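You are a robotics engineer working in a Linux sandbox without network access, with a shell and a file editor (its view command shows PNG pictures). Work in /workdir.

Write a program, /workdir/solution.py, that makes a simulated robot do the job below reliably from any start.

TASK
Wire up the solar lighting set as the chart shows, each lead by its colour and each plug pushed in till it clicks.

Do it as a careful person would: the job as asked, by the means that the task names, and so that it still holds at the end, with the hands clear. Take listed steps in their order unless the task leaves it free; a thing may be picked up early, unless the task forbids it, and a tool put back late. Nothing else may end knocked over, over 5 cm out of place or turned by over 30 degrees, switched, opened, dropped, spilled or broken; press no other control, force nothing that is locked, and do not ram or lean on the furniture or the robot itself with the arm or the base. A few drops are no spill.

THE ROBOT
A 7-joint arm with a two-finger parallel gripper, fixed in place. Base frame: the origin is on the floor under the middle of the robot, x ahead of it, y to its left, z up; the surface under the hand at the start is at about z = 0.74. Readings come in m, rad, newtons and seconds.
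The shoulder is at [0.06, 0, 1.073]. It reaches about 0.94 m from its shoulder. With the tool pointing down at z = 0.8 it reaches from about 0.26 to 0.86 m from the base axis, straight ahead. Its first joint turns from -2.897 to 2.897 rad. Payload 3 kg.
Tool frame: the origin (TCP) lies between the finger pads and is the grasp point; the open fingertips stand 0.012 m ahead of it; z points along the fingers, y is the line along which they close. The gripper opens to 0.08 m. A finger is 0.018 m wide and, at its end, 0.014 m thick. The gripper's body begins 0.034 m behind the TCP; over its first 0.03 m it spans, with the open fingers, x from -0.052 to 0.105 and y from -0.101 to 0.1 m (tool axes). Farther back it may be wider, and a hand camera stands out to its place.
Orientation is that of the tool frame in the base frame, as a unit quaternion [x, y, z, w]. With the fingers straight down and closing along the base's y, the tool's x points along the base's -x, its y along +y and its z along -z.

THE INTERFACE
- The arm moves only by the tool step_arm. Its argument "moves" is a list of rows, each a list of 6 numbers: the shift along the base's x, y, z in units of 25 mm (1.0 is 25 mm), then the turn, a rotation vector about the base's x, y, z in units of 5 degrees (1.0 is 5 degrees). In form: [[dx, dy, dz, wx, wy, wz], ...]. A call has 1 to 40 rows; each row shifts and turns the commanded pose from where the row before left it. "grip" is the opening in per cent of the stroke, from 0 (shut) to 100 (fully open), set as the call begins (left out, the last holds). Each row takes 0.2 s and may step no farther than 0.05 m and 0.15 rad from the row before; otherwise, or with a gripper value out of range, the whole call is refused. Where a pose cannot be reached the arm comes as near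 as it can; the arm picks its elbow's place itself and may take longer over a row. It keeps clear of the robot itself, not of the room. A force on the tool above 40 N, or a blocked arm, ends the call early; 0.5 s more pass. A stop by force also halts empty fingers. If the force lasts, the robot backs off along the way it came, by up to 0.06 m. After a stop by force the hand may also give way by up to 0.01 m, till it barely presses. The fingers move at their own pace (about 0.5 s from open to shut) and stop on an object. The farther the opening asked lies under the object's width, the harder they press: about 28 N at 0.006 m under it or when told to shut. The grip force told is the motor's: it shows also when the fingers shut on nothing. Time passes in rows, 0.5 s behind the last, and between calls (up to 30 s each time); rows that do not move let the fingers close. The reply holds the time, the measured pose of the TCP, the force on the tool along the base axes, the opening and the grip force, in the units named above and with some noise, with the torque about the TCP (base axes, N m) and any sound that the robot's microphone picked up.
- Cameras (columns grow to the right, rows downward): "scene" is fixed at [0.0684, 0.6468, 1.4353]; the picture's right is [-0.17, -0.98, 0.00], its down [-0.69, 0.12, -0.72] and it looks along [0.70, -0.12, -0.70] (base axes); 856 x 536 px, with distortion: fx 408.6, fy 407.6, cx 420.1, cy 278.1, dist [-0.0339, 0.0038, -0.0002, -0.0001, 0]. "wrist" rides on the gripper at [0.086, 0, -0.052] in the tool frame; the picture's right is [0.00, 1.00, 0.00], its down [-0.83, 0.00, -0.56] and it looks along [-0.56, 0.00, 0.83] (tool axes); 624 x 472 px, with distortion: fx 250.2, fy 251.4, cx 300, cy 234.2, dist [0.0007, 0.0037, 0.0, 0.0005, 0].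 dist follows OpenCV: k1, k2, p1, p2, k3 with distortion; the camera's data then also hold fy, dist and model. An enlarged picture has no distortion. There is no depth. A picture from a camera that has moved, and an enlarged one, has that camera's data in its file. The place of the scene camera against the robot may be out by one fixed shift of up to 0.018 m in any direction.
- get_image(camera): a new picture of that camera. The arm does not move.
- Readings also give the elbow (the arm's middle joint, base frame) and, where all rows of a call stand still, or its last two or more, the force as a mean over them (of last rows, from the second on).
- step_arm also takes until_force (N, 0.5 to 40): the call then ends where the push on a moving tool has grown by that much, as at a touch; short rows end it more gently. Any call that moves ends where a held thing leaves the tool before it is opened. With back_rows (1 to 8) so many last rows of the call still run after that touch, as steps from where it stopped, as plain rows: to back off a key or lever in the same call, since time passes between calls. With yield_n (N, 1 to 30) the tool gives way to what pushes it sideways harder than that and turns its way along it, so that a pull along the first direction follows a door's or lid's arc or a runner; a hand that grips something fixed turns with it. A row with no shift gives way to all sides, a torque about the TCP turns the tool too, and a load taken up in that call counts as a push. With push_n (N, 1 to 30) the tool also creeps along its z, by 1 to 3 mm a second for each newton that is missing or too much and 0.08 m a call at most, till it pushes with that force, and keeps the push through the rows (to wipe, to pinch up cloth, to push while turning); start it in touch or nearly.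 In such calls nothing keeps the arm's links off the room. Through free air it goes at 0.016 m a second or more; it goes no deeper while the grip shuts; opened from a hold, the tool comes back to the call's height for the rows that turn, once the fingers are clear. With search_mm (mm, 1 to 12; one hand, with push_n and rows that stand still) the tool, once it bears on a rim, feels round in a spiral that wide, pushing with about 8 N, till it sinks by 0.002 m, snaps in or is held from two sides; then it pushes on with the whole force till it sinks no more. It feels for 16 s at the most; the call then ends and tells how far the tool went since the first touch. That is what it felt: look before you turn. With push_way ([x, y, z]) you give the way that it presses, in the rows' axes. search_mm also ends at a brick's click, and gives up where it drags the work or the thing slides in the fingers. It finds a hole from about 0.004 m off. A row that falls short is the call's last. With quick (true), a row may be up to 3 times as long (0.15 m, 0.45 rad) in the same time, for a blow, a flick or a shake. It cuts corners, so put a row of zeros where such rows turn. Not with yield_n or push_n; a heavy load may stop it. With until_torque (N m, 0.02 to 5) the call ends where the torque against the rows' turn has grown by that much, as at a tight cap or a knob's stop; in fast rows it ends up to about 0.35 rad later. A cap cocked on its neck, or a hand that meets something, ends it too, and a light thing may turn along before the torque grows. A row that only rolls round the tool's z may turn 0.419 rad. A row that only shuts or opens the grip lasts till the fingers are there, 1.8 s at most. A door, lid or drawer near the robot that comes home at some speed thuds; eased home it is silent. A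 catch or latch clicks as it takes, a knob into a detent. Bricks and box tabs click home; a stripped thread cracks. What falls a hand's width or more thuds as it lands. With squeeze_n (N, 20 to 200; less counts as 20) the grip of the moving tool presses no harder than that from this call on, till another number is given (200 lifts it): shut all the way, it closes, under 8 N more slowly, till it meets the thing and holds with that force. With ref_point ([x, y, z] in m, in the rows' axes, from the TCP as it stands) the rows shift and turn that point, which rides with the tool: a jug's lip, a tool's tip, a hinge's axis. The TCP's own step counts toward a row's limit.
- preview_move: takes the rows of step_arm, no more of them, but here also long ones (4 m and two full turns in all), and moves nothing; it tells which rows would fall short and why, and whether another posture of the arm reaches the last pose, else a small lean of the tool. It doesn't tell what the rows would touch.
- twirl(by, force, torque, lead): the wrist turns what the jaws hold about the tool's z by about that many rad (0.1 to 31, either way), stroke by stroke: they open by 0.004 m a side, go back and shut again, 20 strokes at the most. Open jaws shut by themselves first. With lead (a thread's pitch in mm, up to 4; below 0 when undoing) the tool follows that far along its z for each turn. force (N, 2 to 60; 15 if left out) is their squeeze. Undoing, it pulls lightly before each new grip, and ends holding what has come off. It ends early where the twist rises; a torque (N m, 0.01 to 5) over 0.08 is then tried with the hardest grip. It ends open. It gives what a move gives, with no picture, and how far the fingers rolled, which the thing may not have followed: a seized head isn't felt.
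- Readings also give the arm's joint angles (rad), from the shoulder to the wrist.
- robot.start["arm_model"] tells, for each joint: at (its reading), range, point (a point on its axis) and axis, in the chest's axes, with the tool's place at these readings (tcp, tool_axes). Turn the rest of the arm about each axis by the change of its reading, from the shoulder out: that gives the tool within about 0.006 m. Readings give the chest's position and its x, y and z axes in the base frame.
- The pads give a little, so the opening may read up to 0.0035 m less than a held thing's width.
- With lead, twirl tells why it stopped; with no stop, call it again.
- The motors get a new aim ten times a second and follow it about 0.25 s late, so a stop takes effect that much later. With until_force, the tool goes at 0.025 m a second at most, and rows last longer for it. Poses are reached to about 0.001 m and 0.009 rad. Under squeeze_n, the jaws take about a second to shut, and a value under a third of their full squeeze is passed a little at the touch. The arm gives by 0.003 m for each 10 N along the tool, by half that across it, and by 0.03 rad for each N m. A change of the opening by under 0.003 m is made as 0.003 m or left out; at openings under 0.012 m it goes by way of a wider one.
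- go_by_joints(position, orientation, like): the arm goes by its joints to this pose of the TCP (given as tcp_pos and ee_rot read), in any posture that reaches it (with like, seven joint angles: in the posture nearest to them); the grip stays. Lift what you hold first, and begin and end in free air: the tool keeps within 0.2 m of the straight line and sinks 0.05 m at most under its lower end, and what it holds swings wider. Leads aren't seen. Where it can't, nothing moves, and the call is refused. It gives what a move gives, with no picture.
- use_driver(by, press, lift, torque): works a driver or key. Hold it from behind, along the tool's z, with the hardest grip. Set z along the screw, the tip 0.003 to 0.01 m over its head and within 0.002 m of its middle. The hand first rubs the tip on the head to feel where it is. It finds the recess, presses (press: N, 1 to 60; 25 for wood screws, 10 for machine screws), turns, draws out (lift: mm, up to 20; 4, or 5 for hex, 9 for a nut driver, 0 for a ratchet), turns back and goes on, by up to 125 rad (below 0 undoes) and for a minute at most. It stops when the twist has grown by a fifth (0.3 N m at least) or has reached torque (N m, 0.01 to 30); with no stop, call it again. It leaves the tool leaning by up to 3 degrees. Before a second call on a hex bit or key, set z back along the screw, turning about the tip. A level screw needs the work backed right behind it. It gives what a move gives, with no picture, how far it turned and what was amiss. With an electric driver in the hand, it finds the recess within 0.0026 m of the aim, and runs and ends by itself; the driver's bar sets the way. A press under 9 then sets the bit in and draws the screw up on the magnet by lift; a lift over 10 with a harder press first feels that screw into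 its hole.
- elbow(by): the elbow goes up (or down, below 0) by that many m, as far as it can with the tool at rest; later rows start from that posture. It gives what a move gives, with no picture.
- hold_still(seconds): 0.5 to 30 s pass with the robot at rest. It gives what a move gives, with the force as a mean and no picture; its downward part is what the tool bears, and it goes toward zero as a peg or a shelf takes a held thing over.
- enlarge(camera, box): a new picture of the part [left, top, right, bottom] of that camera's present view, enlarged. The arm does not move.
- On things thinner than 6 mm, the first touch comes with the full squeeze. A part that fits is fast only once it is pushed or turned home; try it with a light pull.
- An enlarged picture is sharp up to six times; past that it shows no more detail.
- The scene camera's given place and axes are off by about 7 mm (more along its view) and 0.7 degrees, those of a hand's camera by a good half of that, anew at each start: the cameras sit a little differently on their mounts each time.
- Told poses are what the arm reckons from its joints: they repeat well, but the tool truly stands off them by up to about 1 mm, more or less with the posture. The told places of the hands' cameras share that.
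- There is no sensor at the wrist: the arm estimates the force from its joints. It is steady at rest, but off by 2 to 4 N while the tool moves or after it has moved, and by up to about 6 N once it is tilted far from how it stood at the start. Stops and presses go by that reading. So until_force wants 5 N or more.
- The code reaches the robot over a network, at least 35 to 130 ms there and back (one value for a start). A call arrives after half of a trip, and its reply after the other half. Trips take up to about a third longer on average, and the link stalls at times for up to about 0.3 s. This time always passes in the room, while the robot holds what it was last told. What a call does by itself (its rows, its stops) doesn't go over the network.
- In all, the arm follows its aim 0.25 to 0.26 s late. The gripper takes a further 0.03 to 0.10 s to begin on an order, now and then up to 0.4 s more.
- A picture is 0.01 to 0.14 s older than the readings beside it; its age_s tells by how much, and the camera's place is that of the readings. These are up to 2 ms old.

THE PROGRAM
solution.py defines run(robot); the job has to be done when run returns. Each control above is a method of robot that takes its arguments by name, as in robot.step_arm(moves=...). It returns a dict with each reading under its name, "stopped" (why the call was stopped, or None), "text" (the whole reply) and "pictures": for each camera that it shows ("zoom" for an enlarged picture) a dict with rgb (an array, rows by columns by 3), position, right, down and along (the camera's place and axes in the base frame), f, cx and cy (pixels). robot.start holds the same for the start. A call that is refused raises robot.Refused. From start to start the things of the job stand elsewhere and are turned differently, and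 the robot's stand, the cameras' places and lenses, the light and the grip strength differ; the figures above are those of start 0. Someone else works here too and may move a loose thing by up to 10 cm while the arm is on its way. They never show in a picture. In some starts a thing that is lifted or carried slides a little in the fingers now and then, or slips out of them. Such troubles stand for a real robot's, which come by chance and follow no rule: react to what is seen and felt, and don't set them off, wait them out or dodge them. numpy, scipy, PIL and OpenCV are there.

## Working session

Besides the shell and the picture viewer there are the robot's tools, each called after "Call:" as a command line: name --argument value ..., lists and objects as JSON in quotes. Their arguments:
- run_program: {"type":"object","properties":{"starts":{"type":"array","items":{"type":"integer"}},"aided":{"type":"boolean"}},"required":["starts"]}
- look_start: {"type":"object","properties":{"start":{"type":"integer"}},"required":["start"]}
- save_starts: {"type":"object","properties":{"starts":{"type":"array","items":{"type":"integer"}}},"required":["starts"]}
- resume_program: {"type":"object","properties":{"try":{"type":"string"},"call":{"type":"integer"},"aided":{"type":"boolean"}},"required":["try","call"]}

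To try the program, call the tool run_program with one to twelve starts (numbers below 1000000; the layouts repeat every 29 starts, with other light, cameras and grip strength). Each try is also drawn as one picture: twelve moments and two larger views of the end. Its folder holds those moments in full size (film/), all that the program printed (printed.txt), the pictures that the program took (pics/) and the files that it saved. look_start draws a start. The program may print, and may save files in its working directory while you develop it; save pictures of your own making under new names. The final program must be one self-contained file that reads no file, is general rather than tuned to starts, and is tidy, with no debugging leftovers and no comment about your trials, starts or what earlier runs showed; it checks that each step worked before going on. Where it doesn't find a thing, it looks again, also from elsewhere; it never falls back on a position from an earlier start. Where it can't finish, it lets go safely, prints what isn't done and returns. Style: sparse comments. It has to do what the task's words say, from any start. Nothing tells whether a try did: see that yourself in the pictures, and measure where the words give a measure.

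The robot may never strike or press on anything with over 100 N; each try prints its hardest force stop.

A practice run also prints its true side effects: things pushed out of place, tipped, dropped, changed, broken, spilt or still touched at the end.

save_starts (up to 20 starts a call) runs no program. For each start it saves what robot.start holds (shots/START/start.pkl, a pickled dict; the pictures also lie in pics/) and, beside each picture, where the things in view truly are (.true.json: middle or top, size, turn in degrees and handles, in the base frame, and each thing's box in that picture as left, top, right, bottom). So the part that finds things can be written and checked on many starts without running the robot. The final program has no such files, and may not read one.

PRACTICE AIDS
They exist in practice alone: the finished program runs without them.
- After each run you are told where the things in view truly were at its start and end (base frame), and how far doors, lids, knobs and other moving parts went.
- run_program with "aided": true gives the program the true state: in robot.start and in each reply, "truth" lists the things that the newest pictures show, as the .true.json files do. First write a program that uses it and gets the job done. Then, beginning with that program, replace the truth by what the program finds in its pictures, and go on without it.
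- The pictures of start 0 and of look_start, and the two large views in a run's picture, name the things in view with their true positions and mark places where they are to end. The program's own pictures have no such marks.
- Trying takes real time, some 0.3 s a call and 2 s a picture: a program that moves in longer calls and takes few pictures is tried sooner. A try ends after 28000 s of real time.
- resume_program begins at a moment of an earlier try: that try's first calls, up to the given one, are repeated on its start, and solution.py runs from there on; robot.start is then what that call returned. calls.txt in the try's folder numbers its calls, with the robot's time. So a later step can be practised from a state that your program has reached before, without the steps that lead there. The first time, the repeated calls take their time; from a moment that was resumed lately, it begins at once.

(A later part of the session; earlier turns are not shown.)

```bash
cd /workdir && cat src/b_board.py src/c_chart.py
```

```text
class Board:
    """The plane of the devices' faces: ahead points into it, left runs along it."""

    def __init__(self, middle, yaw, length):
        self.middle, self.yaw, self.length = np.r_[middle[:2], TABLE], yaw, length
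        self.ahead, self.left = heading(yaw), heading(yaw + np.pi / 2)
        self.sockets = None

    def at(self, gap, side, height=0.0):
        return self.middle - gap * self.ahead + side * self.left + height * UP

    def gap(self, points):
        return (self.middle - points) @ self.ahead

    def side(self, points):
        return (points - self.middle) @ self.left


def is_cloth(tint):
    red, green, blue = np.moveaxis(tint, -1, 0)
    return (green > 0.35) & (np.abs(red - green) < 0.16 * green) & (np.abs(blue - green) < 0.14 * green)


def is_wood(tint):
    red, green, blue = np.moveaxis(tint, -1, 0)
    return (green > 0.3) & (red > 1.4 * green) & (red < 2.3 * green) & (blue < green) & (blue > 0.6 * green)


def spot_board(view):
    """Finds the board by its front edge: cloth before it, wood on it and devices above it."""
    cloth = cloth_colour(view.rgb)
    if cloth is None:
        return None
    tint = view.rgb / cloth
    facing = np.arctan2(view.axes[2, 1], view.axes[2, 0])
    rays = np.array([heading(facing + turn) for turn in np.arange(-1.4, 1.4, 0.005)])
    floor = np.r_[view.place[:2], TABLE] + np.arange(0.1, 1.0, 0.002)[:, None, None] * rays
    seen = view.sample(floor, tint)
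    before = ndimage.uniform_filter1d(is_cloth(seen).astype(float), 6, axis=0)
    after = ndimage.uniform_filter1d(is_wood(seen).astype(float), 5, axis=0)
    step = np.roll(before, 5, axis=0) + np.roll(after, -3, axis=0)
    step += 0.1 * np.gradient(seen[..., 0] - seen[..., 1], axis=0)
    edge = floor[(step > 1.4) & (step == ndimage.maximum_filter1d(step, 15, axis=0))]
    if len(edge) < 40:
        return None
    above = view.sample(edge[None] + SOCKET_HEIGHT * UP, tint)[0]
    edge = edge[~is_wood(above) & above.any(1)]
    if len(edge) < 40:
        return None

    best = []
    for yaw in np.arange(-np.pi / 2, np.pi / 2, 0.005):
        depth = edge @ heading(yaw)
        order = np.sort(depth)
        counts = np.searchsorted(order, order + 0.008) - np.arange(len(order))
        if counts.max() > len(best):
            best = edge[np.abs(depth - order[counts.argmax()] - 0.004) <= 0.0041]
    centre = best.mean(0)
    ahead = np.r_[np.linalg.svd(best[:, :2] - centre[:2], full_matrices=False)[2][1], 0.0]
    ahead *= np.sign(ahead @ centre)
    line = Board(centre + BOARD_LEDGE * ahead, np.arctan2(ahead[1], ahead[0]), 0.0)
    sides = np.sort(line.side(best))
    sides = max(np.split(sides, np.flatnonzero(np.diff(sides) > 0.1) + 1), key=len)
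    band = view.sample(grid(line.at(0, 0, SOCKET_HEIGHT), line.left, UP,
                            np.arange(sides[0], sides[-1] + 0.004, 0.004), np.zeros(1)), tint)[0]
    if sides[-1] - sides[0] < 0.2 or is_wood(band).mean() > 0.4:
        return None
    return Board(line.at(0, (sides[0] + sides[-1]) / 2), line.yaw, sides[-1] - sides[0])


def peaks(score, least, apart):
    """Rows of (column, row, score) of the local maxima, best first, to a fraction of a pixel."""
    found = []
    tops = (score > least) & (score == ndimage.maximum_filter(score, apart))
    for row, column in np.argwhere(tops[1:-1, 1:-1]) + 1:
        place = []
        for low, top, high in (score[row, column - 1:column + 2], score[row - 1:row + 2, column]):
            place.append(0.5 * (low - high) / min(low - 2 * top + high, -1e-9))
        found.append((column + place[0], row + place[1], score[row, column]))
    return np.array(sorted(found, key=lambda peak: -peak[2])).reshape(-1, 3)


def correlate(grey, template, mask):
    margin = len(template) // 2
    score = cv2.matchTemplate(np.pad(grey, margin, "edge").astype(np.float32), template.astype(np.float32),
                              cv2.TM_CCOEFF_NORMED, mask=mask.astype(np.float32))
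    return np.nan_to_num(score, posinf=0.0, neginf=0.0)


def spot_sockets(view, board):
    """Points on the face plane where a dark disc with a brighter rim stands on a plain face."""
    pixel, margin = 0.0003, 24
    sides = np.arange(-board.length / 2, board.length / 2, pixel)
    heights = np.arange(-0.026, 0.026, pixel)
    origin = board.at(0, 0, SOCKET_HEIGHT)
    points = grid(origin, board.left, UP, sides, heights)
    grey = view.sample(points).max(2)
    radius = np.hypot(*np.mgrid[-margin:margin + 1, -margin:margin + 1]) * pixel
    score = np.max([correlate(grey, np.clip((radius - size) / 0.0006 + 0.5, 0, 1), radius < size + 0.0006)
                    for size in SOCKET_RADIUS * np.array([0.9, 1.0, 1.1])], axis=0)
    score[ndimage.minimum_filter(view.sees(points), 2 * margin + 3, mode="constant") == 0] = 0.0
    found = []
    for column, row, _ in peaks(score, 0.7, 31):
        patch = grey[int(row) - margin:int(row) + margin + 1, int(column) - margin:int(column) + margin + 1]
        contrast = np.percentile(patch[radius < 0.0043], 85) - np.median(patch[radius < 0.002])
        if patch[(radius > 0.0052) & (radius < 0.0072)].std() < 0.16 * contrast:
            found.append(origin + (sides[0] + column * pixel) * board.left + (heights[0] + row * pixel) * UP)
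    return found


def fit_sockets(sightings, board, mount):
    """Fits the row of sockets, the camera's mount and each view's own slight shift to (view, point) sightings.

    Gives the board with its sockets and the mount, or None if a socket has too few sightings.
    """
    sightings = sorted(sightings, key=lambda sighting: -board.side(sighting[1]))
    sides = np.array([board.side(point) for _, point in sightings])
    groups = np.split(np.arange(len(sides)), np.flatnonzero(np.diff(sides) < -0.018) + 1)
    groups = [group for group in groups if len(group) >= 2]
    if len(groups) != SOCKETS:
        return None
    views = list(dict.fromkeys(view for view, _ in sightings))
    marks = [(number, sightings[i][0], sightings[i][0].project(sightings[i][1]))
             for number, group in enumerate(groups) for i in group]

    def plane(values):
        found = Board(board.at(values[6], 0), board.yaw + values[7], board.length)
        found.sockets = np.array([found.at(0, side, SOCKET_HEIGHT) for side in values[9:9 + SOCKETS]])
        return found

    def misses(values):
        sockets, shifts = plane(values).sockets + values[8] * UP, values[9 + SOCKETS:].reshape(-1, 2)
        for view in views:
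            view.remount(values[:6])
        return np.array([(view.project(sockets[number]) - pixel) / view.focal * np.linalg.norm(sockets[number] - view.place)
                         + shifts[views.index(view)] for number, view, pixel in marks])

    first = np.r_[mount, 0, 0, 0, [sides[group].mean() for group in groups], np.zeros(2 * len(views))]
    spread = np.r_[[0.005] * 3, [0.008] * 3, 0.05, 0.1, 0.0006, [1.0] * SOCKETS, [0.0005] * 2 * len(views)]
    values = least_squares(lambda values: np.r_[misses(values).ravel() / 0.00015, (values - first) / spread],
                           first, loss="soft_l1", x_scale=0.001).x
    shifts = np.linalg.norm(values[9 + SOCKETS:].reshape(-1, 2), axis=1)
    good = (np.linalg.norm(misses(values), axis=1) < 0.0006) & (shifts[[views.index(mark[1]) for mark in marks]] < 0.003)
    counts = np.bincount([mark[0] for mark in marks], good)
    return (plane(values), values[:6]) if counts.min() >= 2 and good.mean() > 0.7 else None


def spot_dots(grey):
    """The chart's row of terminal dots, from left to right."""
    down, across = np.mgrid[-13:14, -13:14]
    radius = np.hypot(down, across)
    score = np.max([correlate(grey, np.clip(radius - size + 0.5, 0, 1),
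                              (radius < size + 4) & ((down < 0) | (np.abs(across) > 0.85 * size) & (down < size)))
                    for size in (5.0, 6.0, 7.0, 8.0)], axis=0)
    dots = peaks(score, 0.75, 15)[:40]
    best = np.zeros((0, 3))
    for first, second in itertools.combinations(dots[:, :2], 2):
        run, rise = second - first
        if abs(run) > 100 and abs(rise) < 0.2 * abs(run):
            row = dots[np.abs(dots[:, 1] - first[1] - (dots[:, 0] - first[0]) * rise / run) < 2.5]
            best = row if row[:, 2].sum() > best[:, 2].sum() else best
    return best[np.argsort(best[:, 0]), :2] if len(best) == SOCKETS else None


def pairings(items):
    if not items:
        yield []
    for other in items[1:]:
        for rest in pairings([item for item in items[1:] if item != other]):
            yield [(items[0], other)] + rest


def read_chart(view):
    """The wires as (colour, socket, socket), with the sockets counted from the left; None if unclear."""
    rgb = view.rgb[::-1, ::-1].astype(np.float32)
    tone = rgb / np.maximum(cv2.blur(cv2.dilate(cv2.blur(rgb, (3, 3)), np.ones((25, 25))), (15, 15)), 1)
    dots = spot_dots(tone[..., 0])
    if dots is None:
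        return None
    width = np.linalg.norm(dots[-1] - dots[0]) / 95
    along = (dots[-1] - dots[0]) / np.linalg.norm(dots[-1] - dots[0])

    def tones(points, channel=0):
        return ndimage.map_coordinates(tone[..., channel], np.moveaxis(points, -1, 0)[::-1], order=1, mode="nearest")

    def outlined(points, direction):
        reach = np.multiply.outer(np.linspace(0.6, 1.5, 7) * width, [-direction[1], direction[0]])[:, None]
        darkest = np.maximum(tones(points + reach).min(0), tones(points - reach).min(0))
        return np.clip((tones(points) - darkest) / 0.2, 0, 1)

    steps = np.arange(2 * width, 40 * width)[:, None]
    corners, colours = [], []
    for dot in dots:
        legs = []
        for angle in np.arctan2(along[1], along[0]) + np.pi / 2 + np.arange(-0.3, 0.3, 0.01):
            points = dot + steps * heading(angle)[:2]
            gain = np.cumsum(outlined(points, heading(angle)) * tones(points) - 0.4)
            legs.append((gain.max(), points[:gain.argmax() + 1], heading(angle)[:2]))
        _, points, direction = max(legs, key=lambda leg: leg[0])
        corners.append(points[-1] + width * direction)
        red, green, blue = (np.median(tones(points, channel)) for channel in range(3))
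        colours.append("red" if green < 0.55 * red else "yellow" if blue < 0.65 * red else "white")

    joined = {}
    for first, second in itertools.combinations(range(SOCKETS), 2):
        run = corners[second] - corners[first]
        length = np.linalg.norm(run)
        line = corners[first] + np.linspace(1.5 * width, length - 1.5 * width, 60)[:, None] * run / length
        level = abs(run[1] * along[0] - run[0] * along[1]) < 3 * width
        fill = max(outlined(line + np.linspace([0, left], [0, right], 60), along).mean()
                   for left, right in itertools.product(np.linspace(-width, width, 7), repeat=2))
        joined[first, second] = fill if level and colours[first] == colours[second] else 0.0
    wires = max(pairings(list(range(SOCKETS))), key=lambda pairs: sum(joined[pair] for pair in pairs))
    if min(joined[pair] for pair in wires) < 0.55:
        return None
    return [(colours[first], first, second) for first, second in wires]
```

```bash
cd /workdir && cat src/d_leads.py
```

```text
def ramp(values, low, high):
    return np.clip((values - low) / (high - low), 0.0, 1.0)


def tint_of(view, cloth):
    """The picture's colours over the cloth's, with uneven light evened out."""
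    tint = (view.rgb / cloth).astype(np.float32)
    weight = is_cloth(cv2.blur(tint, (3, 3))).astype(np.float32)
    light = (cv2.blur(tint[..., 1] * weight, (91, 91)) + 0.01) / (cv2.blur(weight, (91, 91)) + 0.01)
    return tint / light[..., None]


def colour_shares(tint):
    """How well each pixel matches each lead colour, from 0 to 1."""
    red, green, blue = np.moveaxis(tint, -1, 0)
    warmth, blueness = red / np.maximum(green, 0.05), blue / np.maximum(green, 0.05)
    return {
        "yellow": ramp(blueness, 0.82, 0.66) * ramp(warmth, 1.1, 1.25) * ramp(warmth, 2.3, 2.0) * ramp(red, 0.8, 1.2),
        "red": ramp(warmth, 1.6, 2.3) * ramp(blueness, 0.65, 0.85) * ramp(red, 0.5, 0.8),
        "white": ramp(blueness, 0.96, 1.06) * ramp(warmth, 1.08, 1.18) * ramp(warmth, 1.9, 1.6) * ramp(green, 1.0, 1.4),
    }


class Plug:
    """front is the middle of the body's front face; socket is set while the plug is seated."""

    def __init__(self, colour, front, yaw, pitch=0.0, socket=None):
        self.colour, self.front, self.yaw, self.pitch, self.socket = colour, front, yaw, pitch, socket
        self.axis = np.cos(pitch) * heading(yaw) + np.sin(pitch) * UP
        self.left = heading(yaw + np.pi / 2)
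        self.mate, self.cable, self.doubt = None, None, 0.0

    def at(self, back, side=0.0):
        return self.front - np.multiply.outer(back, self.axis) + np.multiply.outer(side, self.left)

    def patch(self, backs, sides):
        return self.at(*np.meshgrid(backs, sides)).reshape(-1, 3)

    def beads(self):
        """The plug as rows of (x, y, z, radius)."""
        backs = np.array([-0.007, -0.002, 0.005, 0.011, 0.017, 0.023, 0.031, 0.036])
        return np.c_[self.at(backs), np.where((backs > 0) & (backs < PLUG_BODY), PLUG_RADIUS, 0.0035)]

    def middle(self):
        return (self.front + self.mate.front) / 2

    def loose_ends(self):
        return (self.socket is None) + (self.mate.socket is None)

    def spine(self):
        """Points along the whole lead, a millimetre apart."""
        line = np.vstack([self.front, self.cable, self.mate.front])
        lengths = np.r_[0, np.cumsum(np.linalg.norm(np.diff(line, axis=0), axis=1))]
        return np.transpose([np.interp(np.arange(0, lengths[-1], 0.001), lengths, values) for values in line.T])


def cable_heights(count, first_seated, last_seated):
    """A cable slopes down from a seated plug until it lies on the table."""
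    slope = SOCKET_HEIGHT - 0.255 * CABLE_STEP * np.arange(count)
    return TABLE + np.maximum(np.maximum(slope * first_seated, slope[::-1] * last_seated), CABLE_RADIUS)


class Plan:
    """The table before the board as seen from above, with a layer for each lead colour."""
    PIXEL = 0.001
    NO_LINK = 30.0

    def __init__(self, views, board, cloth):
        self.eye = views[0].place
        self.origin = board.at(-0.04, -0.66, PLUG_RADIUS)
        self.frame = np.array([-board.ahead, board.left])
        points = grid(self.origin, board.left, -board.ahead, np.arange(1320) * self.PIXEL, np.arange(640) * self.PIXEL)
        self.layers = {colour: np.zeros(points.shape[:2], np.float32) for colour in COLOURS}
        bare = np.zeros(points.shape[:2], np.float32)
        for view in views:
            tint = tint_of(view, cloth)
            bare = np.maximum(bare, view.sample(points, is_cloth(cv2.blur(tint, (3, 3)))))
            for colour, share in colour_shares(tint).items():
                self.layers[colour] = np.maximum(self.layers[colour], view.sample(points, share))
        self.filled = np.minimum(sum(self.layers.values()), 1.0)
        self.table = cv2.erode(cv2.morphologyEx(bare, cv2.MORPH_CLOSE, np.ones((41, 41))), np.ones((41, 41)))
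        self.unseen = ~np.any([view.sees(points) for view in views], axis=0)
        self.before_board = board.gap(points) > 0.008

    def along_rays(self, points, heights):
        rays = points - self.eye
        return self.eye + rays * ((heights - self.eye[2]) / rays[..., 2])[..., None]

    def flatten(self, points):
        """Where points above or below the plan's level appear on it."""
        return self.along_rays(points, self.origin[2])

    def read(self, layer, points):
        cells = (points - self.origin) @ self.frame.T / self.PIXEL
        return ndimage.map_coordinates(layer, np.moveaxis(cells, -1, 0), order=1)

    def on_table(self, points):
        return self.read(self.table, points) > 0.5

    def shows(self, plug):
        body = plug.patch(np.arange(0.014, 0.034, 0.002), [-0.003, 0.0, 0.003])
        return self.read(self.layers[plug.colour], self.flatten(body)).mean() > 0.45

    def lies_under(self, plug, other):
        """Whether the other lead's colour shows at any place where the two leads cross."""
        spine = self.flatten(plug.spine())
        crossings, count = ndimage.label(cKDTree(self.flatten(other.spine())).query(spine)[0] < 0.0017)
        above = self.read(self.layers[other.colour], spine) - self.read(self.layers[plug.colour], spine)
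        return any(above[crossings == number + 1].sum() > 1.0 for number in range(count))

    def plugs(self, colour, count):
        """The likeliest loose plugs: a wide body with a boot behind it and nothing ahead of it."""
        own = self.layers[colour]
        seen = 0.45 * own + 0.55 * self.filled
        wide = cv2.distanceTransform(((seen > 0.3) & self.before_board).astype(np.uint8), cv2.DIST_L2, 3) > 4
        cells = np.argwhere(wide & (cv2.blur(own, (15, 15)) > 0.25))
        middles = self.origin + cells[cells.sum(1) % 2 == 0] @ self.frame * self.PIXEL
        if not len(middles):
            return []
        yaws = np.arange(-np.pi, np.pi, 0.09)
        scores = []
        for yaw in yaws:
            model = Plug(colour, PLUG_BODY / 2 * heading(yaw), yaw)
            parts = ((1.0, seen, model.patch(np.linspace(0.001, 0.026, 8), [-0.0052, -0.002, 0.002, 0.0052])),
                     (0.3, seen, model.patch(np.linspace(0.031, 0.042, 4), [-0.0015, 0.0015])),
                     (-0.3, own, model.patch([-0.004, -0.006], [-0.004, 0.0, 0.004])),
                     (-0.2, own, model.patch([0.033, 0.037], [-0.0065, 0.0065])),
                     (-0.3, own, model.patch(np.linspace(0.002, 0.026, 4), [-0.0095, 0.0095])))
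            scores.append(sum(weight * self.read(layer, middles[:, None] + part).mean(1)
                              for weight, layer, part in parts))
        scores = np.array(scores)
        found = []
        while len(found) < count and scores.max() > 0.75:
            turn, cell = np.unravel_index(scores.argmax(), scores.shape)
            plug = Plug(colour, middles[cell] + PLUG_BODY / 2 * heading(yaws[turn]), yaws[turn])
            plug.doubt = 20 * (1.3 - scores.max())
            found.append(plug)
            offsets = middles - middles[cell]
            scores[:, (np.abs(offsets @ plug.axis) < 0.026) & (np.abs(offsets @ plug.left) < 0.009)] = 0
        return found

    def tail(self, plug):
        end, before = self.flatten(plug.at(np.array([PLUG_LENGTH, PLUG_BODY])))
        return end, np.arctan2(*(end - before)[1::-1])

    def trace(self, plug, others):
        """Follows the cable from a plug by a beam search.

        Gives (cost, path) for ending at each of the others and, last, for ending wherever it leads.
        """
        turns = np.r_[-0.55, -0.37, np.linspace(-0.24, 0.24, 9), 0.37, 0.55]
        match = cv2.GaussianBlur(0.3 * self.layers[plug.colour] + 0.7 * self.filled, (0, 0), 1.2)
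        match[self.unseen] = 0.6
        place, yaw = self.tail(plug)
        paths = (place + np.multiply.outer(np.linspace(-0.003, 0.003, 5), plug.left))[:, None]
        yaws, costs = np.full(5, yaw), np.zeros(5)
        goals = [self.tail(other) for other in others]
        best = [(np.inf, None)] * (len(others) + 1)
        for count in range(1, int(1.15 * CABLE_LENGTH / CABLE_STEP)):
            yaws = (yaws[:, None] + turns).ravel()
            parents = np.arange(len(yaws)) // len(turns)
            places = paths[parents, -1] + CABLE_STEP * np.c_[np.cos(yaws), np.sin(yaws), np.zeros(len(yaws))]
            costs = (costs[:, None] + 6.0 * turns ** 2).ravel() + 0.8 - self.read(match, places)
            order = np.argsort(costs)
            cells = np.round(np.c_[places[order, :2] / 0.002, yaws[order] / 0.15]) @ [1e7, 1e3, 1]
            keep = order[np.sort(np.unique(cells, return_index=True)[1])[:200]]
            yaws, costs = yaws[keep], costs[keep]
            paths = np.concatenate([paths[parents[keep]], places[keep, None]], axis=1)
            for number, (goal, goal_yaw) in enumerate(goals):
                total = (costs + np.linalg.norm(paths[:, -1] - goal, axis=1) / 0.002
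                         + 6.0 * wrap(yaws - goal_yaw + np.pi) ** 2 + ((count * CABLE_STEP - CABLE_LENGTH) / 0.025) ** 2)
                if total.min() < best[number][0]:
                    best[number] = total.min(), paths[total.argmin()]
            if count == int(CABLE_LENGTH / CABLE_STEP):
                best[-1] = costs[0] + 22.0, paths[0]
        return best

    def leads(self, colour, wires, seated):
        """The plugs of one colour, each with its mate and cable; fewer if a lead can't be made out."""
        ends = seated + self.plugs(colour, 2 * len(wires) - len(seated) + 1)
        links = {}
        for first, plug in enumerate(ends):
            *closed, (cost, path) = self.trace(plug, ends[first + 1:])
            if not any(plug.socket in wire and set(wire) <= {end.socket for end in seated} for wire in wires):
                links[first, -1 - first] = cost + plug.doubt, path
            for second, (cost, path) in enumerate(closed, first + 1):
                sockets = plug.socket, ends[second].socket
                if path is not None and (sockets[1] is None or tuple(sorted(sockets)) in wires):
                    # A cable that stands up or is kinked traces badly, yet its plugs still belong together.
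                    eased = min(cost, 35.0 - 20.0 * np.exp(-max(cost - 15.0, 0.0) / 40.0))
                    links[first, second] = eased + plug.doubt + ends[second].doubt, path
        gains = {pair: self.NO_LINK - cost + sum(40 * ramp(ends[end].doubt, 5.5, 3.5) for end in pair if end >= 0)
                 for pair, (cost, _) in links.items()}
        choices = [pairs for count in range(len(wires) + 1) for pairs in itertools.combinations(links, count)
                   if len(set(np.ravel(pairs))) == 2 * count]
        chosen = max(choices, key=lambda pairs: sum(gains[pair] for pair in pairs))
        plugs = []
        for first, second in chosen:
            plug, path = ends[first], links[first, second][1]
            if second >= 0:
                mate = ends[second]
            else:
                yaw = np.arctan2(*(path[-1] - path[-5])[1::-1])
                mate = Plug(colour, path[-1] + PLUG_LENGTH * heading(yaw), yaw)
                mate.doubt = self.NO_LINK
            plug.mate, mate.mate = mate, plug
            plug.cable = self.along_rays(path, cable_heights(len(path), plug.socket is not None, mate.socket is not None))
            mate.cable = plug.cable[::-1]
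            plugs += [plug, mate]
        return plugs


def body_points(plug, places, radius):
    """places are rows of (back, left, up), the last two in radii."""
    return plug.at(places[:, 0], radius * places[:, 1]) + radius * places[:, 2:] * np.cross(plug.axis, plug.left)


def outline(plug, view):
    """Places on the outline of the plug's body as the view shows it, and its normals in the picture."""
    angles = np.linspace(0, 2 * np.pi, 36, endpoint=False)
    rims = np.array([(back, np.cos(angle), np.sin(angle)) for back in (0.0, PLUG_BODY) for angle in angles])
    pixels = view.project(body_points(plug, rims, PLUG_RADIUS))
    scale = view.focal[0] / np.linalg.norm(plug.front - view.place)
    hull = cv2.convexHull(pixels.astype(np.float32), returnPoints=False).ravel()
    places, normals = [], []
    for first, second in zip(hull, np.roll(hull, -1)):
        run = pixels[second] - pixels[first]
        normal = np.array([run[1], -run[0]]) / np.linalg.norm(run)
        count = max(1, int(np.linalg.norm(run) / scale / 0.001))
        for share in (np.arange(count) + 0.5) / count:
            places.append(rims[first] + share * (rims[second] - rims[first]))
            normals.append(normal * np.sign(normal @ (pixels[first] - pixels.mean(0))))
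    places, normals = np.array(places), np.array(normals)
    points = body_points(plug, places, PLUG_RADIUS)
    boot = view.project(plug.at(PLUG_BODY + np.linspace(0.0, 0.015, 8)))
    keep = view.sees(points) & (np.linalg.norm(view.project(points)[:, None] - boot, axis=2).min(1) > 0.005 * scale)
    return places[keep], normals[keep], scale


def fit_plug(plug, views, cloth, spread):
    """Fits the plug's outline to the views; spread is the doubt (back, left, up, yaw, pitch) beforehand.

    Gives the fitted plug and the share of its outline that lies on an edge of its colour.
    """
    shares = [cv2.GaussianBlur(colour_shares(tint_of(view, cloth))[plug.colour], (0, 0), 1.0) for view in views]

    def varied(values):
        middle = plug.at(PLUG_BODY / 2 + values[0], values[1]) + values[2] * UP
        moved = Plug(plug.colour, middle, plug.yaw + values[3], plug.pitch + values[4], plug.socket)
        moved.front = moved.at(-PLUG_BODY / 2)
        return moved

    def misses(values, edges):
        return np.concatenate([((view.project(body_points(varied(values), places, PLUG_RADIUS + values[5])) - found)
                                * normals).sum(1) / scale for view, places, normals, found, scale in edges])

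    values, doubt = np.zeros(6), np.r_[spread, 0.0002]
    for reach in (0.005, 0.003, 0.0015, 0.001):
        edges, total = [], 0
        for view, share in zip(views, shares):
            places, normals, scale = outline(varied(values), view)
            steps = np.arange(-reach * scale, reach * scale, 0.25)
            lines = (view.project(body_points(varied(values), places, PLUG_RADIUS))[:, None]
                     + steps[:, None] * normals[:, None])
            profile = ndimage.map_coordinates(share, np.moveaxis(lines, -1, 0)[::-1], order=1, mode="nearest")
            fall = -ndimage.gaussian_filter1d(profile, 4.0, axis=1, order=1)
            best = (fall * (1 - 0.3 * (steps / steps[0]) ** 2)).argmax(1)
            clear = fall.max(1) > 0.02
            edges.append((view, places[clear], normals[clear], lines[np.arange(len(best)), best][clear], scale))
            total += len(places)
        if sum(len(edge[1]) for edge in edges) < 12:
            return plug, 0.0
        values = least_squares(lambda values: np.r_[misses(values, edges) / (0.2 * reach), 0.7 * values / doubt],
                               values, loss="soft_l1", x_scale=doubt).x
    return varied(values), (np.abs(misses(values, edges)) < 0.0005).sum() / total


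def fit_cable(colour, ray, yaw, views, cloth):
    """Where a cable that heads about toward yaw meets the ray of points, and its heading there; None if it doesn't."""
    steps, sides, turns, slopes = (values.ravel() for values in np.meshgrid(
        np.arange(len(ray)), np.arange(-0.005, 0.0051, 0.0007), np.linspace(-0.5, 0.5, 7), [-0.6, -0.3, 0.0, 0.3, 0.6]))
    middles = ray[steps] + np.outer(sides, heading(yaw + np.pi / 2))
    ways = np.c_[np.cos(yaw + turns), np.sin(yaw + turns), slopes]
    points = middles[:, None] + np.linspace(-0.009, 0.009, 7)[:, None] * ways[:, None]
    matches = []
    for view in views:
        share = colour_shares(tint_of(view, cloth))[colour]
        share = cv2.GaussianBlur(share, (0, 0), 0.0012 * view.focal[0] / np.linalg.norm(ray[0] - view.place))
        matches.append(ndimage.map_coordinates(share, np.moveaxis(view.project(points), -1, 0)[::-1], order=1).mean(1))
    best = (np.mean(matches, 0) - 15 * np.abs(sides) - 0.001 * steps - 0.05 * np.abs(turns)).argmax()
    return (middles[best], yaw + turns[best]) if np.min(matches, 0)[best] > 0.4 else None
```

```bash
cd /workdir && cat src/e_room.py
```

```text
# The grasp leans so that the hand clears the devices ahead and its camera clears the table behind.
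GRASP_TILT = np.radians(31.5)
GRASP_BACK = 0.024
GRASP_RISE = 0.0093
PLUG_OPENING = 0.021
CABLE_OPENING = 0.016

# Low and high corners, in the tool frame, of the fingers, the palm, the box ahead of it and the camera.
HAND = np.array([[[-0.009, -0.026, -0.034], [0.009, 0.026, 0.012]],
                 [[-0.032, -0.103, -0.160], [0.032, 0.103, -0.034]],
                 [[-0.053, -0.050, -0.160], [0.000, 0.050, -0.044]],
                 [[0.000, -0.050, -0.110], [0.105, 0.050, -0.050]]])


def lowest(tilt):
    """The height of the TCP with the fingertips just off the table."""
    return TABLE + 0.0012 + 0.012 * np.cos(tilt) + 0.009 * abs(np.sin(tilt))


def cable_beads(cable):
    return np.c_[cable, np.full(len(cable), CABLE_RADIUS)]


def finger_room(grasp, beads, opening):
    """How far the open fingers stay from the beads when they come straight down to the grasp."""
    yaw, tilt = grasp[3], max(grasp[4], 1e-3)
    offsets, radius = beads[:, :3] - grasp[:3], beads[:, 3]
    top = beads[:, 2] + radius - TABLE
    ahead = offsets @ heading(yaw) - 0.012 * np.sin(tilt) + 0.009 * np.cos(tilt)
    outside = np.max([np.abs(offsets @ heading(yaw + np.pi / 2)) - opening / 2 - 0.014,
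                      ahead - np.minimum(top / np.tan(tilt), 0.018 * np.cos(tilt)),
                      -ahead - top * np.tan(tilt)], axis=0)
    return (outside - radius).min(initial=1.0)


def box_room(goal, points, boxes):
    local = ((points - goal[:3]) @ tool_axes(*goal[3:]))[:, None]
    return np.maximum(boxes[:, 0] - local, local - boxes[:, 1]).max(2).min(initial=1.0)


def nearness(shapes, points, far, close):
    """For each shape, from 0 where it stays far from all the points to 1 where it comes close to one."""
    distances = cKDTree(points[:, :2]).query(shapes[..., :2], distance_upper_bound=far)[0]
    return ramp(distances.min(-1), far, close)


class Room:
    """Where the leads lie and how much room they and the devices leave to the hand."""

    def __init__(self, board, wires, seated, plugs):
        self.board, self.wires, self.seated, self.plugs = board, wires, seated, plugs
        profile = ([(0.0, height) for height in np.arange(0.0, 0.115, 0.01)]
                   + [(-back, 0.11 + back) for back in np.arange(0.015, 0.15, 0.015)])
        self.solid = np.array([board.at(gap, side, height) for gap, height in profile
                               for side in np.arange(-board.length / 2, board.length / 2, 0.01)]
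                              + [board.sockets[socket] - gap * board.ahead + rise * UP for socket in seated
                                 for gap in (0.01, 0.02, 0.03, 0.04) for rise in (0.007, -0.005, -0.017, -0.029)])

    def hand_room(self, goal):
        return box_room(goal, self.solid, HAND)

    def kept_off(self, goal):
        while self.hand_room(goal) < 0.008:
            goal = shifted(goal, -0.005 * self.board.ahead)
        return goal

    def way_out(self, start):
        """From open fingers at a plug or a cable up into free air."""
        board = self.board
        backward = board.gap(start[:3]) < 0.04
        clear = shifted(start, -0.04 * tool_axes(*start[3:])[:, 2] if backward else 0.04 * UP)
        above = self.kept_off(shifted(clear, 0.06 * UP - 0.03 * backward * board.ahead))
        return [clear, above, np.r_[board.at(0.22, np.clip(board.side(start[:3]), -0.3, 0.3), 0.27), start[3:]]]

    def other_leads(self, plug):
        return [other for other in self.plugs[::2] if other not in (plug, plug.mate)]

    def beads(self, plug, skipped):
        """All plugs and cables but a stretch of this plug's cable."""
        cables = [other.cable for other in self.other_leads(plug)] + [np.delete(plug.cable, skipped, axis=0)]
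        return np.vstack([other.beads() for other in self.plugs if other is not plug] + list(map(cable_beads, cables)))

    def grasp(self, plug):
        tilt = min(GRASP_TILT + plug.pitch, np.radians(33))
        place = plug.at(GRASP_BACK) + GRASP_RISE * np.cross(plug.axis, plug.left)
        place[2] = max(place[2], lowest(tilt))
        return pose(place, self.board.yaw + wrap(plug.yaw - self.board.yaw), tilt)

    def leeway(self, plug):
        """The room to spare when the plug is taken as it lies."""
        grasp, beads = self.grasp(plug), self.beads(plug, slice(0, 25))
        tops = beads[:, :3] + np.outer(beads[:, 3], UP)
        tall = tops[(tops[:, 2] > TABLE + 0.012) & (beads[:, 3] > CABLE_RADIUS)]
        return min(finger_room(grasp, beads, PLUG_OPENING), self.hand_room(grasp) - 0.004,
                   box_room(grasp, tall, HAND[3:] * [1, 0.6, 1]))

    def cable_grasp(self, plug, step):
        """The upright grasp on the cable, heading for the plug, and the room to spare there."""
        yaw = np.arctan2(*(plug.cable[step - 3] - plug.cable[step + 3])[1::-1])
        grasp = pose(np.r_[plug.cable[step, :2], lowest(0.0)], yaw, 0.0)
        beads = self.beads(plug, slice(max(step - 12, 0), step + 12))
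        raised = plug.cable[step, 2] > TABLE + 0.012
        return grasp, min(finger_room(grasp, beads, CABLE_OPENING), self.hand_room(grasp) - 0.004) - raised

    def wire(self, plug):
        """The chart's pair of sockets for this plug's lead, from left to right."""
        wires = [wire[1:] for wire in self.wires if wire[0] == plug.colour]
        taken = [wire for wire in wires if {plug.socket, plug.mate.socket} & set(wire)]
        if taken:
            return taken[0]
        spare = [wire for wire in wires if not set(wire) & set(self.seated)]
        middles = [self.board.side(lead.middle()) for lead in self.plugs[::2]
                   if lead.colour == plug.colour and lead.loose_ends() == 2]
        middle = self.board.side(plug.middle())
        if len(middles) == len(spare):
            return sorted(spare)[sum(other > middle for other in middles)]
        return min(spare, key=lambda wire: abs(self.sides(wire).mean() - middle), default=None)

    def sides(self, wire):
        return self.board.side(self.board.sockets[list(wire)])

    def socket(self, plug):
        wire = self.wire(plug)
        if plug.mate.socket is not None:
            return sum(wire) - plug.mate.socket
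        return wire[0] if self.board.side(plug.front) > self.board.side(plug.mate.front) else wire[1]

    def loop(self, plug):
        """Where this plug's cable will run once the lead is wired."""
        first, second = self.board.sockets[list(self.wire(plug))] - PLUG_LENGTH * self.board.ahead
        angles = np.linspace(0, np.pi, int(CABLE_LENGTH / CABLE_STEP))
        depth = 0.155 - 0.17 * np.linalg.norm(first - second)
        across = np.sign(np.cos(angles)) * np.abs(np.cos(angles)) ** 0.6
        loop = ((first + second) / 2 + np.outer(across, (first - second) / 2)
                - np.outer(depth * np.sin(angles), self.board.ahead))
        loop[:, 2] = cable_heights(len(loop), True, True)
        return loop


class Planner:
    """Ranks what could be done next.

    tried lists the places where the hand has been at work in vain, relaid the wires whose leads it has moved.
    """
    GRIP_ZONE = np.array([0.008, 0.020, 0.032])

    def __init__(self, room, plan, tried, relaid):
        self.room, self.board, self.plan, self.relaid = room, room.board, plan, relaid
        self.tried = np.reshape(tried, (-1, 3))
        self.open = [lead for lead in room.plugs[::2] if lead.loose_ends() and room.wire(lead)]

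    def failures(self, places):
        return (np.linalg.norm((places[..., None, :] - self.tried)[..., :2], axis=-1) < 0.01).sum(-1)

    def others(self, plug):
        return [lead for lead in self.open if lead not in (plug, plug.mate)]

    def can_take(self, plug):
        return (plug.doubt < Plan.NO_LINK and self.failures(plug.front) < 2
                and abs(wrap(plug.yaw - self.board.yaw)) < 2.2 and self.room.leeway(plug) > 0.0)

    def buried(self, plug):
        return sum(self.plan.lies_under(plug, other) for other in self.others(plug))

    def covers(self, plug):
        """How many leads would be caught under this one once it is wired."""
        loop = cable_beads(self.room.loop(plug))
        return sum(any(finger_room(self.room.grasp(end), loop, PLUG_OPENING) < 0.002
                       or nearness(end.cable[:40], loop, 0.005, 0.004) > 0
                       for end in (other, other.mate) if end.socket is None) for other in self.others(plug))

    def remote(self, plug, middles):
        """How far beyond a short carry to its sockets a lead lies that has its plugs about these points."""
        left, right = self.room.sides(self.room.wire(plug))
        aside = np.abs(self.board.side(middles) - (left + right) / 2) - (left - right) / 2
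        return np.maximum(np.maximum(aside - 0.09, self.board.gap(middles) - 0.3), 0.0)

    def as_it_lies(self, plug):
        return np.vstack([end.at(self.GRIP_ZONE) for end in (plug, plug.mate)])[None], plug.spine()[None, ::4]

    def passing(self, plug):
        """How far this plug's cable would be from passing clear of its loose mate on the way to its socket."""
        if plug.mate.socket is not None:
            return 0.0
        own, other = self.room.sides([self.room.socket(plug), self.room.socket(plug.mate)])
        return 0.03 - (own - self.board.side(plug.mate.front)) * np.sign(own - other)

    def ready(self, plug):
        """Whether the lead can be wired from where it lies without getting mixed up with others or itself."""
        if self.buried(plug) or self.covers(plug):
            return False
        if plug.loose_ends() == 1:
            return True
        free = [end for end in (plug, plug.mate) if self.can_take(end)]
        return (self.remote(plug, plug.middle()) == 0 and any(self.passing(end) <= 0 for end in free)
                and (len(free) == 2 or self.clutter(plug, *self.as_it_lies(plug))[0][0] < 0.5))

    def clutter(self, plug, grips, shapes):
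        """For ways that a lead could lie: how much it is mixed up with others now, and with their loops later."""
        now, later = np.zeros(len(shapes)), np.zeros(len(shapes))
        for other in self.room.other_leads(plug):
            spine = other.spine()[::3]
            now += 2.0 * nearness(grips, spine, 0.035, 0.026)
            now += (1.0 if other in self.open else 0.1) * nearness(shapes, spine, 0.02, 0.008)
            if other in self.open:
                zones = np.vstack([end.at(self.GRIP_ZONE) for end in (other, other.mate)])
                now += 2.0 * nearness(shapes, zones, 0.035, 0.026)
                loop = self.room.loop(other)
                later += nearness(grips, loop, 0.038, 0.028) + nearness(shapes, loop, 0.016, 0.008)
        return now, later

    def untidiness(self, plug, grips, shapes, ready=None):
        now, later = self.clutter(plug, grips, shapes)
        middles = grips.mean(1) + self.GRIP_ZONE[1] * self.board.ahead
        remote = self.remote(plug, middles)
        if ready is None:
            ready = (remote == 0) & (now < 0.3) & (not self.covers(plug))
        way = np.linalg.norm(middles - self.board.at(0.1, self.room.sides(self.room.wire(plug)).mean()), axis=1)
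        return now + way + np.where(ready, 0.0, 1.0 + later + 0.6 * (remote > 0))

    def spots(self, reach, turns):
        """Points on the table and headings for a grasp that ends that far behind the plugs' fronts."""
        gaps, sides, turns = (values.ravel() for values in np.meshgrid(
            np.arange(0.085, 0.3, 0.015), np.arange(-0.46, 0.47, 0.015), turns))
        ways = np.c_[np.cos(self.board.yaw + turns), np.sin(self.board.yaw + turns), np.zeros(len(turns))]
        fronts = self.board.middle - np.outer(gaps, self.board.ahead) + np.outer(sides, self.board.left)
        places = fronts - reach * ways
        usable = (self.plan.on_table(places) & self.plan.on_table(fronts) & (gaps > 0.06 + 0.045 * np.abs(turns))
                  & (np.linalg.norm(places[:, :2], axis=1) > 0.36) & (np.linalg.norm(fronts[:, :2], axis=1) < 0.8))
        return places[usable], ways[usable], turns[usable]

    def laying(self, grasp, way, place, new_way, reach, height, draw=0.0, tether=None):
        """Paths that peel the cable off what lies toward way and lay it at place, with that part toward new_way.

        With draw, it is drawn back that far and lifted straight up; tether is a point and the greatest distance from it.
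        """
        turn = wrap(np.arctan2(new_way[1], new_way[0]) - np.arctan2(way[1], way[0]))
        end = np.r_[place[:2], grasp[2] + 0.004, grasp[3] + turn, 0.0, 0.0]

        def allowed(goal):
            radius = np.linalg.norm(goal[:2])
            goal = shifted(goal, goal[:3] * [1, 1, 0] * (np.clip(radius, 0.33, 0.82) / radius - 1))
            if tether:
                offset = goal[:3] - tether[0]
                goal = shifted(goal, offset * min(0.0, tether[1] / np.linalg.norm(offset) - 1))
            return self.room.kept_off(goal)

        def arc(foot, toward, drag):
            swing = [(reach * (1 - np.cos(angle)) + drag * min(1.0, 2 * angle), (reach + 0.008) * np.sin(angle))
                     for angle in (0.15, 0.5, 0.85, 1.2, np.pi / 2)]
            return [allowed(shifted(foot, forward * toward + up * UP)) for forward, up in swing + [(reach + drag, height)]]

        lift = arc(shifted(grasp, -draw * way), np.zeros(3), 0.0) if draw else arc(grasp, way, 0.0)
        path = np.array([grasp] + lift + arc(end, new_way, 0.15 * reach)[::-1] + [shifted(end, 0.003 * UP), end])
        mean = path[[0, -1], 3].mean() - self.board.yaw
        paths = [path + offset * np.eye(6)[3]
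                 for offset in sorted(np.pi * np.arange(-3, 4), key=lambda offset: abs(mean + offset))[:2]]
        for path in paths:
            # Leaning over the lead at the end keeps its bend from standing up.
            path[-4:-1, 5] = -0.27 * new_way @ heading(path[-1, 3] + np.pi / 2)
        return [list(path) for path in paths]

    def best_step(self, plug, steps, penalty):
        """The best of these places along the cable for a grasp, or None."""
        options = []
        for step in steps:
            grasp, room = self.room.cable_grasp(plug, step)
            if room > 0.0005:
                options.append((penalty(step) + ramp(room, 0.008, 0.0) + self.failures(grasp[:3]), step, grasp))
        return min(options, key=lambda option: option[0], default=None)

    def relaying(self, plug):
        """(rank, plug, paths) for lifting a loose lead by its bend and laying it in a better place."""
        count = len(plug.cable)
        found = self.best_step(plug, range(5, count - 5, 2), lambda step: abs(step - count // 2) / 12)
        if found is None:
            return []
        trouble, step, grasp = found
        legs = np.array([step, count - step]) / count * CABLE_LENGTH + PLUG_LENGTH - 0.022
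        along = heading(grasp[3])
        way = np.cross(UP, along) * np.sign((plug.spine().mean(0) - grasp[:3]) @ np.cross(UP, along))
        hands = np.sign(along @ np.cross(UP, way)) * np.array([1.0, -1.0])
        lopsided = abs(step - count // 2) > 22
        places, ways, turns = self.spots(legs.max(), np.arange(-1.5, 1.6, 0.5) if lopsided else [0.0, -0.5, 0.5])

        def laid(outline):
            forward, across = np.transpose(outline)[..., None]
            return places[:, None] + forward * ways[:, None] + across * np.cross(UP, ways)[:, None]

        grips = laid([(leg - back, 0.028 * hand) for leg, hand in zip(legs, hands) for back in self.GRIP_ZONE])
        shapes = laid([(0.0, 0.0)] + [(forward, hand * min(0.033, 0.015 + forward))
                                      for leg, hand in zip(legs, hands) for forward in np.linspace(0.004, leg, 15)])
        costs = self.untidiness(plug, grips, shapes) + 0.3 * np.abs(turns) + 0.5 * self.failures(places)
        present = self.untidiness(plug, *self.as_it_lies(plug), self.ready(plug))[0]
        gain = present - costs.min(initial=present)
        rank = ((3.0 - 0.1 * gain if gain > 0.45 else 7.5) + 0.4 * trouble + 2.5 * self.buried(plug)
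                + 1.2 * self.relaid.count(self.room.wire(plug)))
        caught = any(self.plan.lies_under(plug, other) for other in self.room.other_leads(plug))
        draw = 0.01 if lopsided else 0.08 * caught
        return [(rank, plug, [path for spot in self.apart(places, costs) for path in
                              self.laying(grasp, way, places[spot], ways[spot], legs.max(), legs.max() + 0.055, draw)])]

    def freeing(self, plug):
        """(rank, plug, paths) for taking the cable behind a plug and laying that end where it can be taken."""
        room = self.room
        found = self.best_step(plug, range(5, 60, 2), lambda step: step / 12)
        if found is None:
            return []
        trouble, step, grasp = found
        way, reach = heading(grasp[3]), step * CABLE_STEP + PLUG_LENGTH
        around = cKDTree(room.beads(plug, slice(0, step + 12))[:, :2])
        draw = 0.04 * (around.query(plug.spine()[:int(1000 * reach), :2])[0].min() < 0.006)
        places, ways, turns = self.spots(reach, np.arange(-1.5, 1.6, 0.5))
        tether = None
        if plug.mate.socket is not None:
            tether = plug.cable[-1], CABLE_LENGTH - step * CABLE_STEP - 0.035
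            # The end stays on the side to which the cable curves, or it would fold.
            headings = np.unwrap(np.arctan2(*np.diff(plug.cable[step:], axis=0).T[1::-1]))
            hand = np.sign(headings[-1] - headings[0])
            usable = ((np.linalg.norm(places - tether[0], axis=1) < tether[1] - 0.025) & (hand * turns > -0.6)
                      & (hand * (places - tether[0]) @ self.board.left > 0.05 - 0.03 * hand * turns))
            places, ways, turns = places[usable], ways[usable], turns[usable]
        grips, shapes = (places[:, None] + forward[:, None] * ways[:, None]
                         for forward in (reach - self.GRIP_ZONE, np.linspace(-0.03, reach, 12)))
        goal = self.board.at(0.09, room.sides([room.socket(plug)])[0])
        costs = (self.clutter(plug, grips, shapes)[0] + 3 * np.linalg.norm(places + reach * ways - goal, axis=1)
                 + 3.0 * nearness(grips, plug.mate.at(np.arange(0, 0.15, 0.01)), 0.04, 0.026)
                 + sum(nearness(grips, other.spine()[::3], 0.07, 0.026) for other in room.other_leads(plug))
                 + 0.3 * np.abs(turns) + 0.5 * self.failures(places))
        paths = [path for spot in self.apart(places, costs)
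                 for path in self.laying(grasp, way, places[spot], ways[spot], reach - 0.023, reach + 0.017, draw, tether)]
        rank = 1.2 if plug.mate.socket is not None else 2.3 if self.ready(plug) else 6.3
        rank += 0.3 * trouble + 0.08 * max(0, step - 15) + 0.5 * costs.min(initial=3.0) + 2.5 * self.buried(plug)
        return [(rank, plug, paths)]

    @staticmethod
    def apart(places, costs):
        """The three cheapest spots that lie apart from each other."""
        chosen = []
        for spot in np.argsort(costs):
            if len(chosen) < 3 and all(np.linalg.norm(places[spot] - places[other]) > 0.03 for other in chosen):
                chosen.append(spot)
        return chosen

    def plugging(self, plug):
        """The rank of putting this plug in next."""
        room, board = self.room, self.board
        rank = 0.3 * ramp(room.leeway(plug), 0.005, 0.0) + 0.6 * self.failures(plug.front)
        if plug.mate.socket is None:
            passing = self.passing(plug)
            rank += (1.0 + np.linalg.norm(board.sockets[room.socket(plug)] - plug.front)
                     + 3 * max(0.0, passing + 0.02) + 3.0 * (passing > 0))
        if not self.ready(plug):
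            rank += 3.5 + self.covers(plug) + self.buried(plug) + 0.5 * (plug.mate.socket is None and not self.can_take(plug.mate))
        return rank

    def choices(self):
        """Pairs of a plug and the paths for moving its cable, or None for putting it in; best first."""
        ends = [end for lead in self.open for end in (lead, lead.mate) if end.socket is None]
        ranked = [(self.plugging(end), end, None) for end in ends if self.can_take(end)]
        ranked += [choice for end in ends if not self.can_take(end) for choice in self.freeing(end)]
        ranked += [choice for lead in self.open if lead.loose_ends() == 2 for choice in self.relaying(lead)]
        return [(plug, paths) for _, plug, paths in sorted(ranked, key=lambda choice: choice[0]) if paths != []]
```

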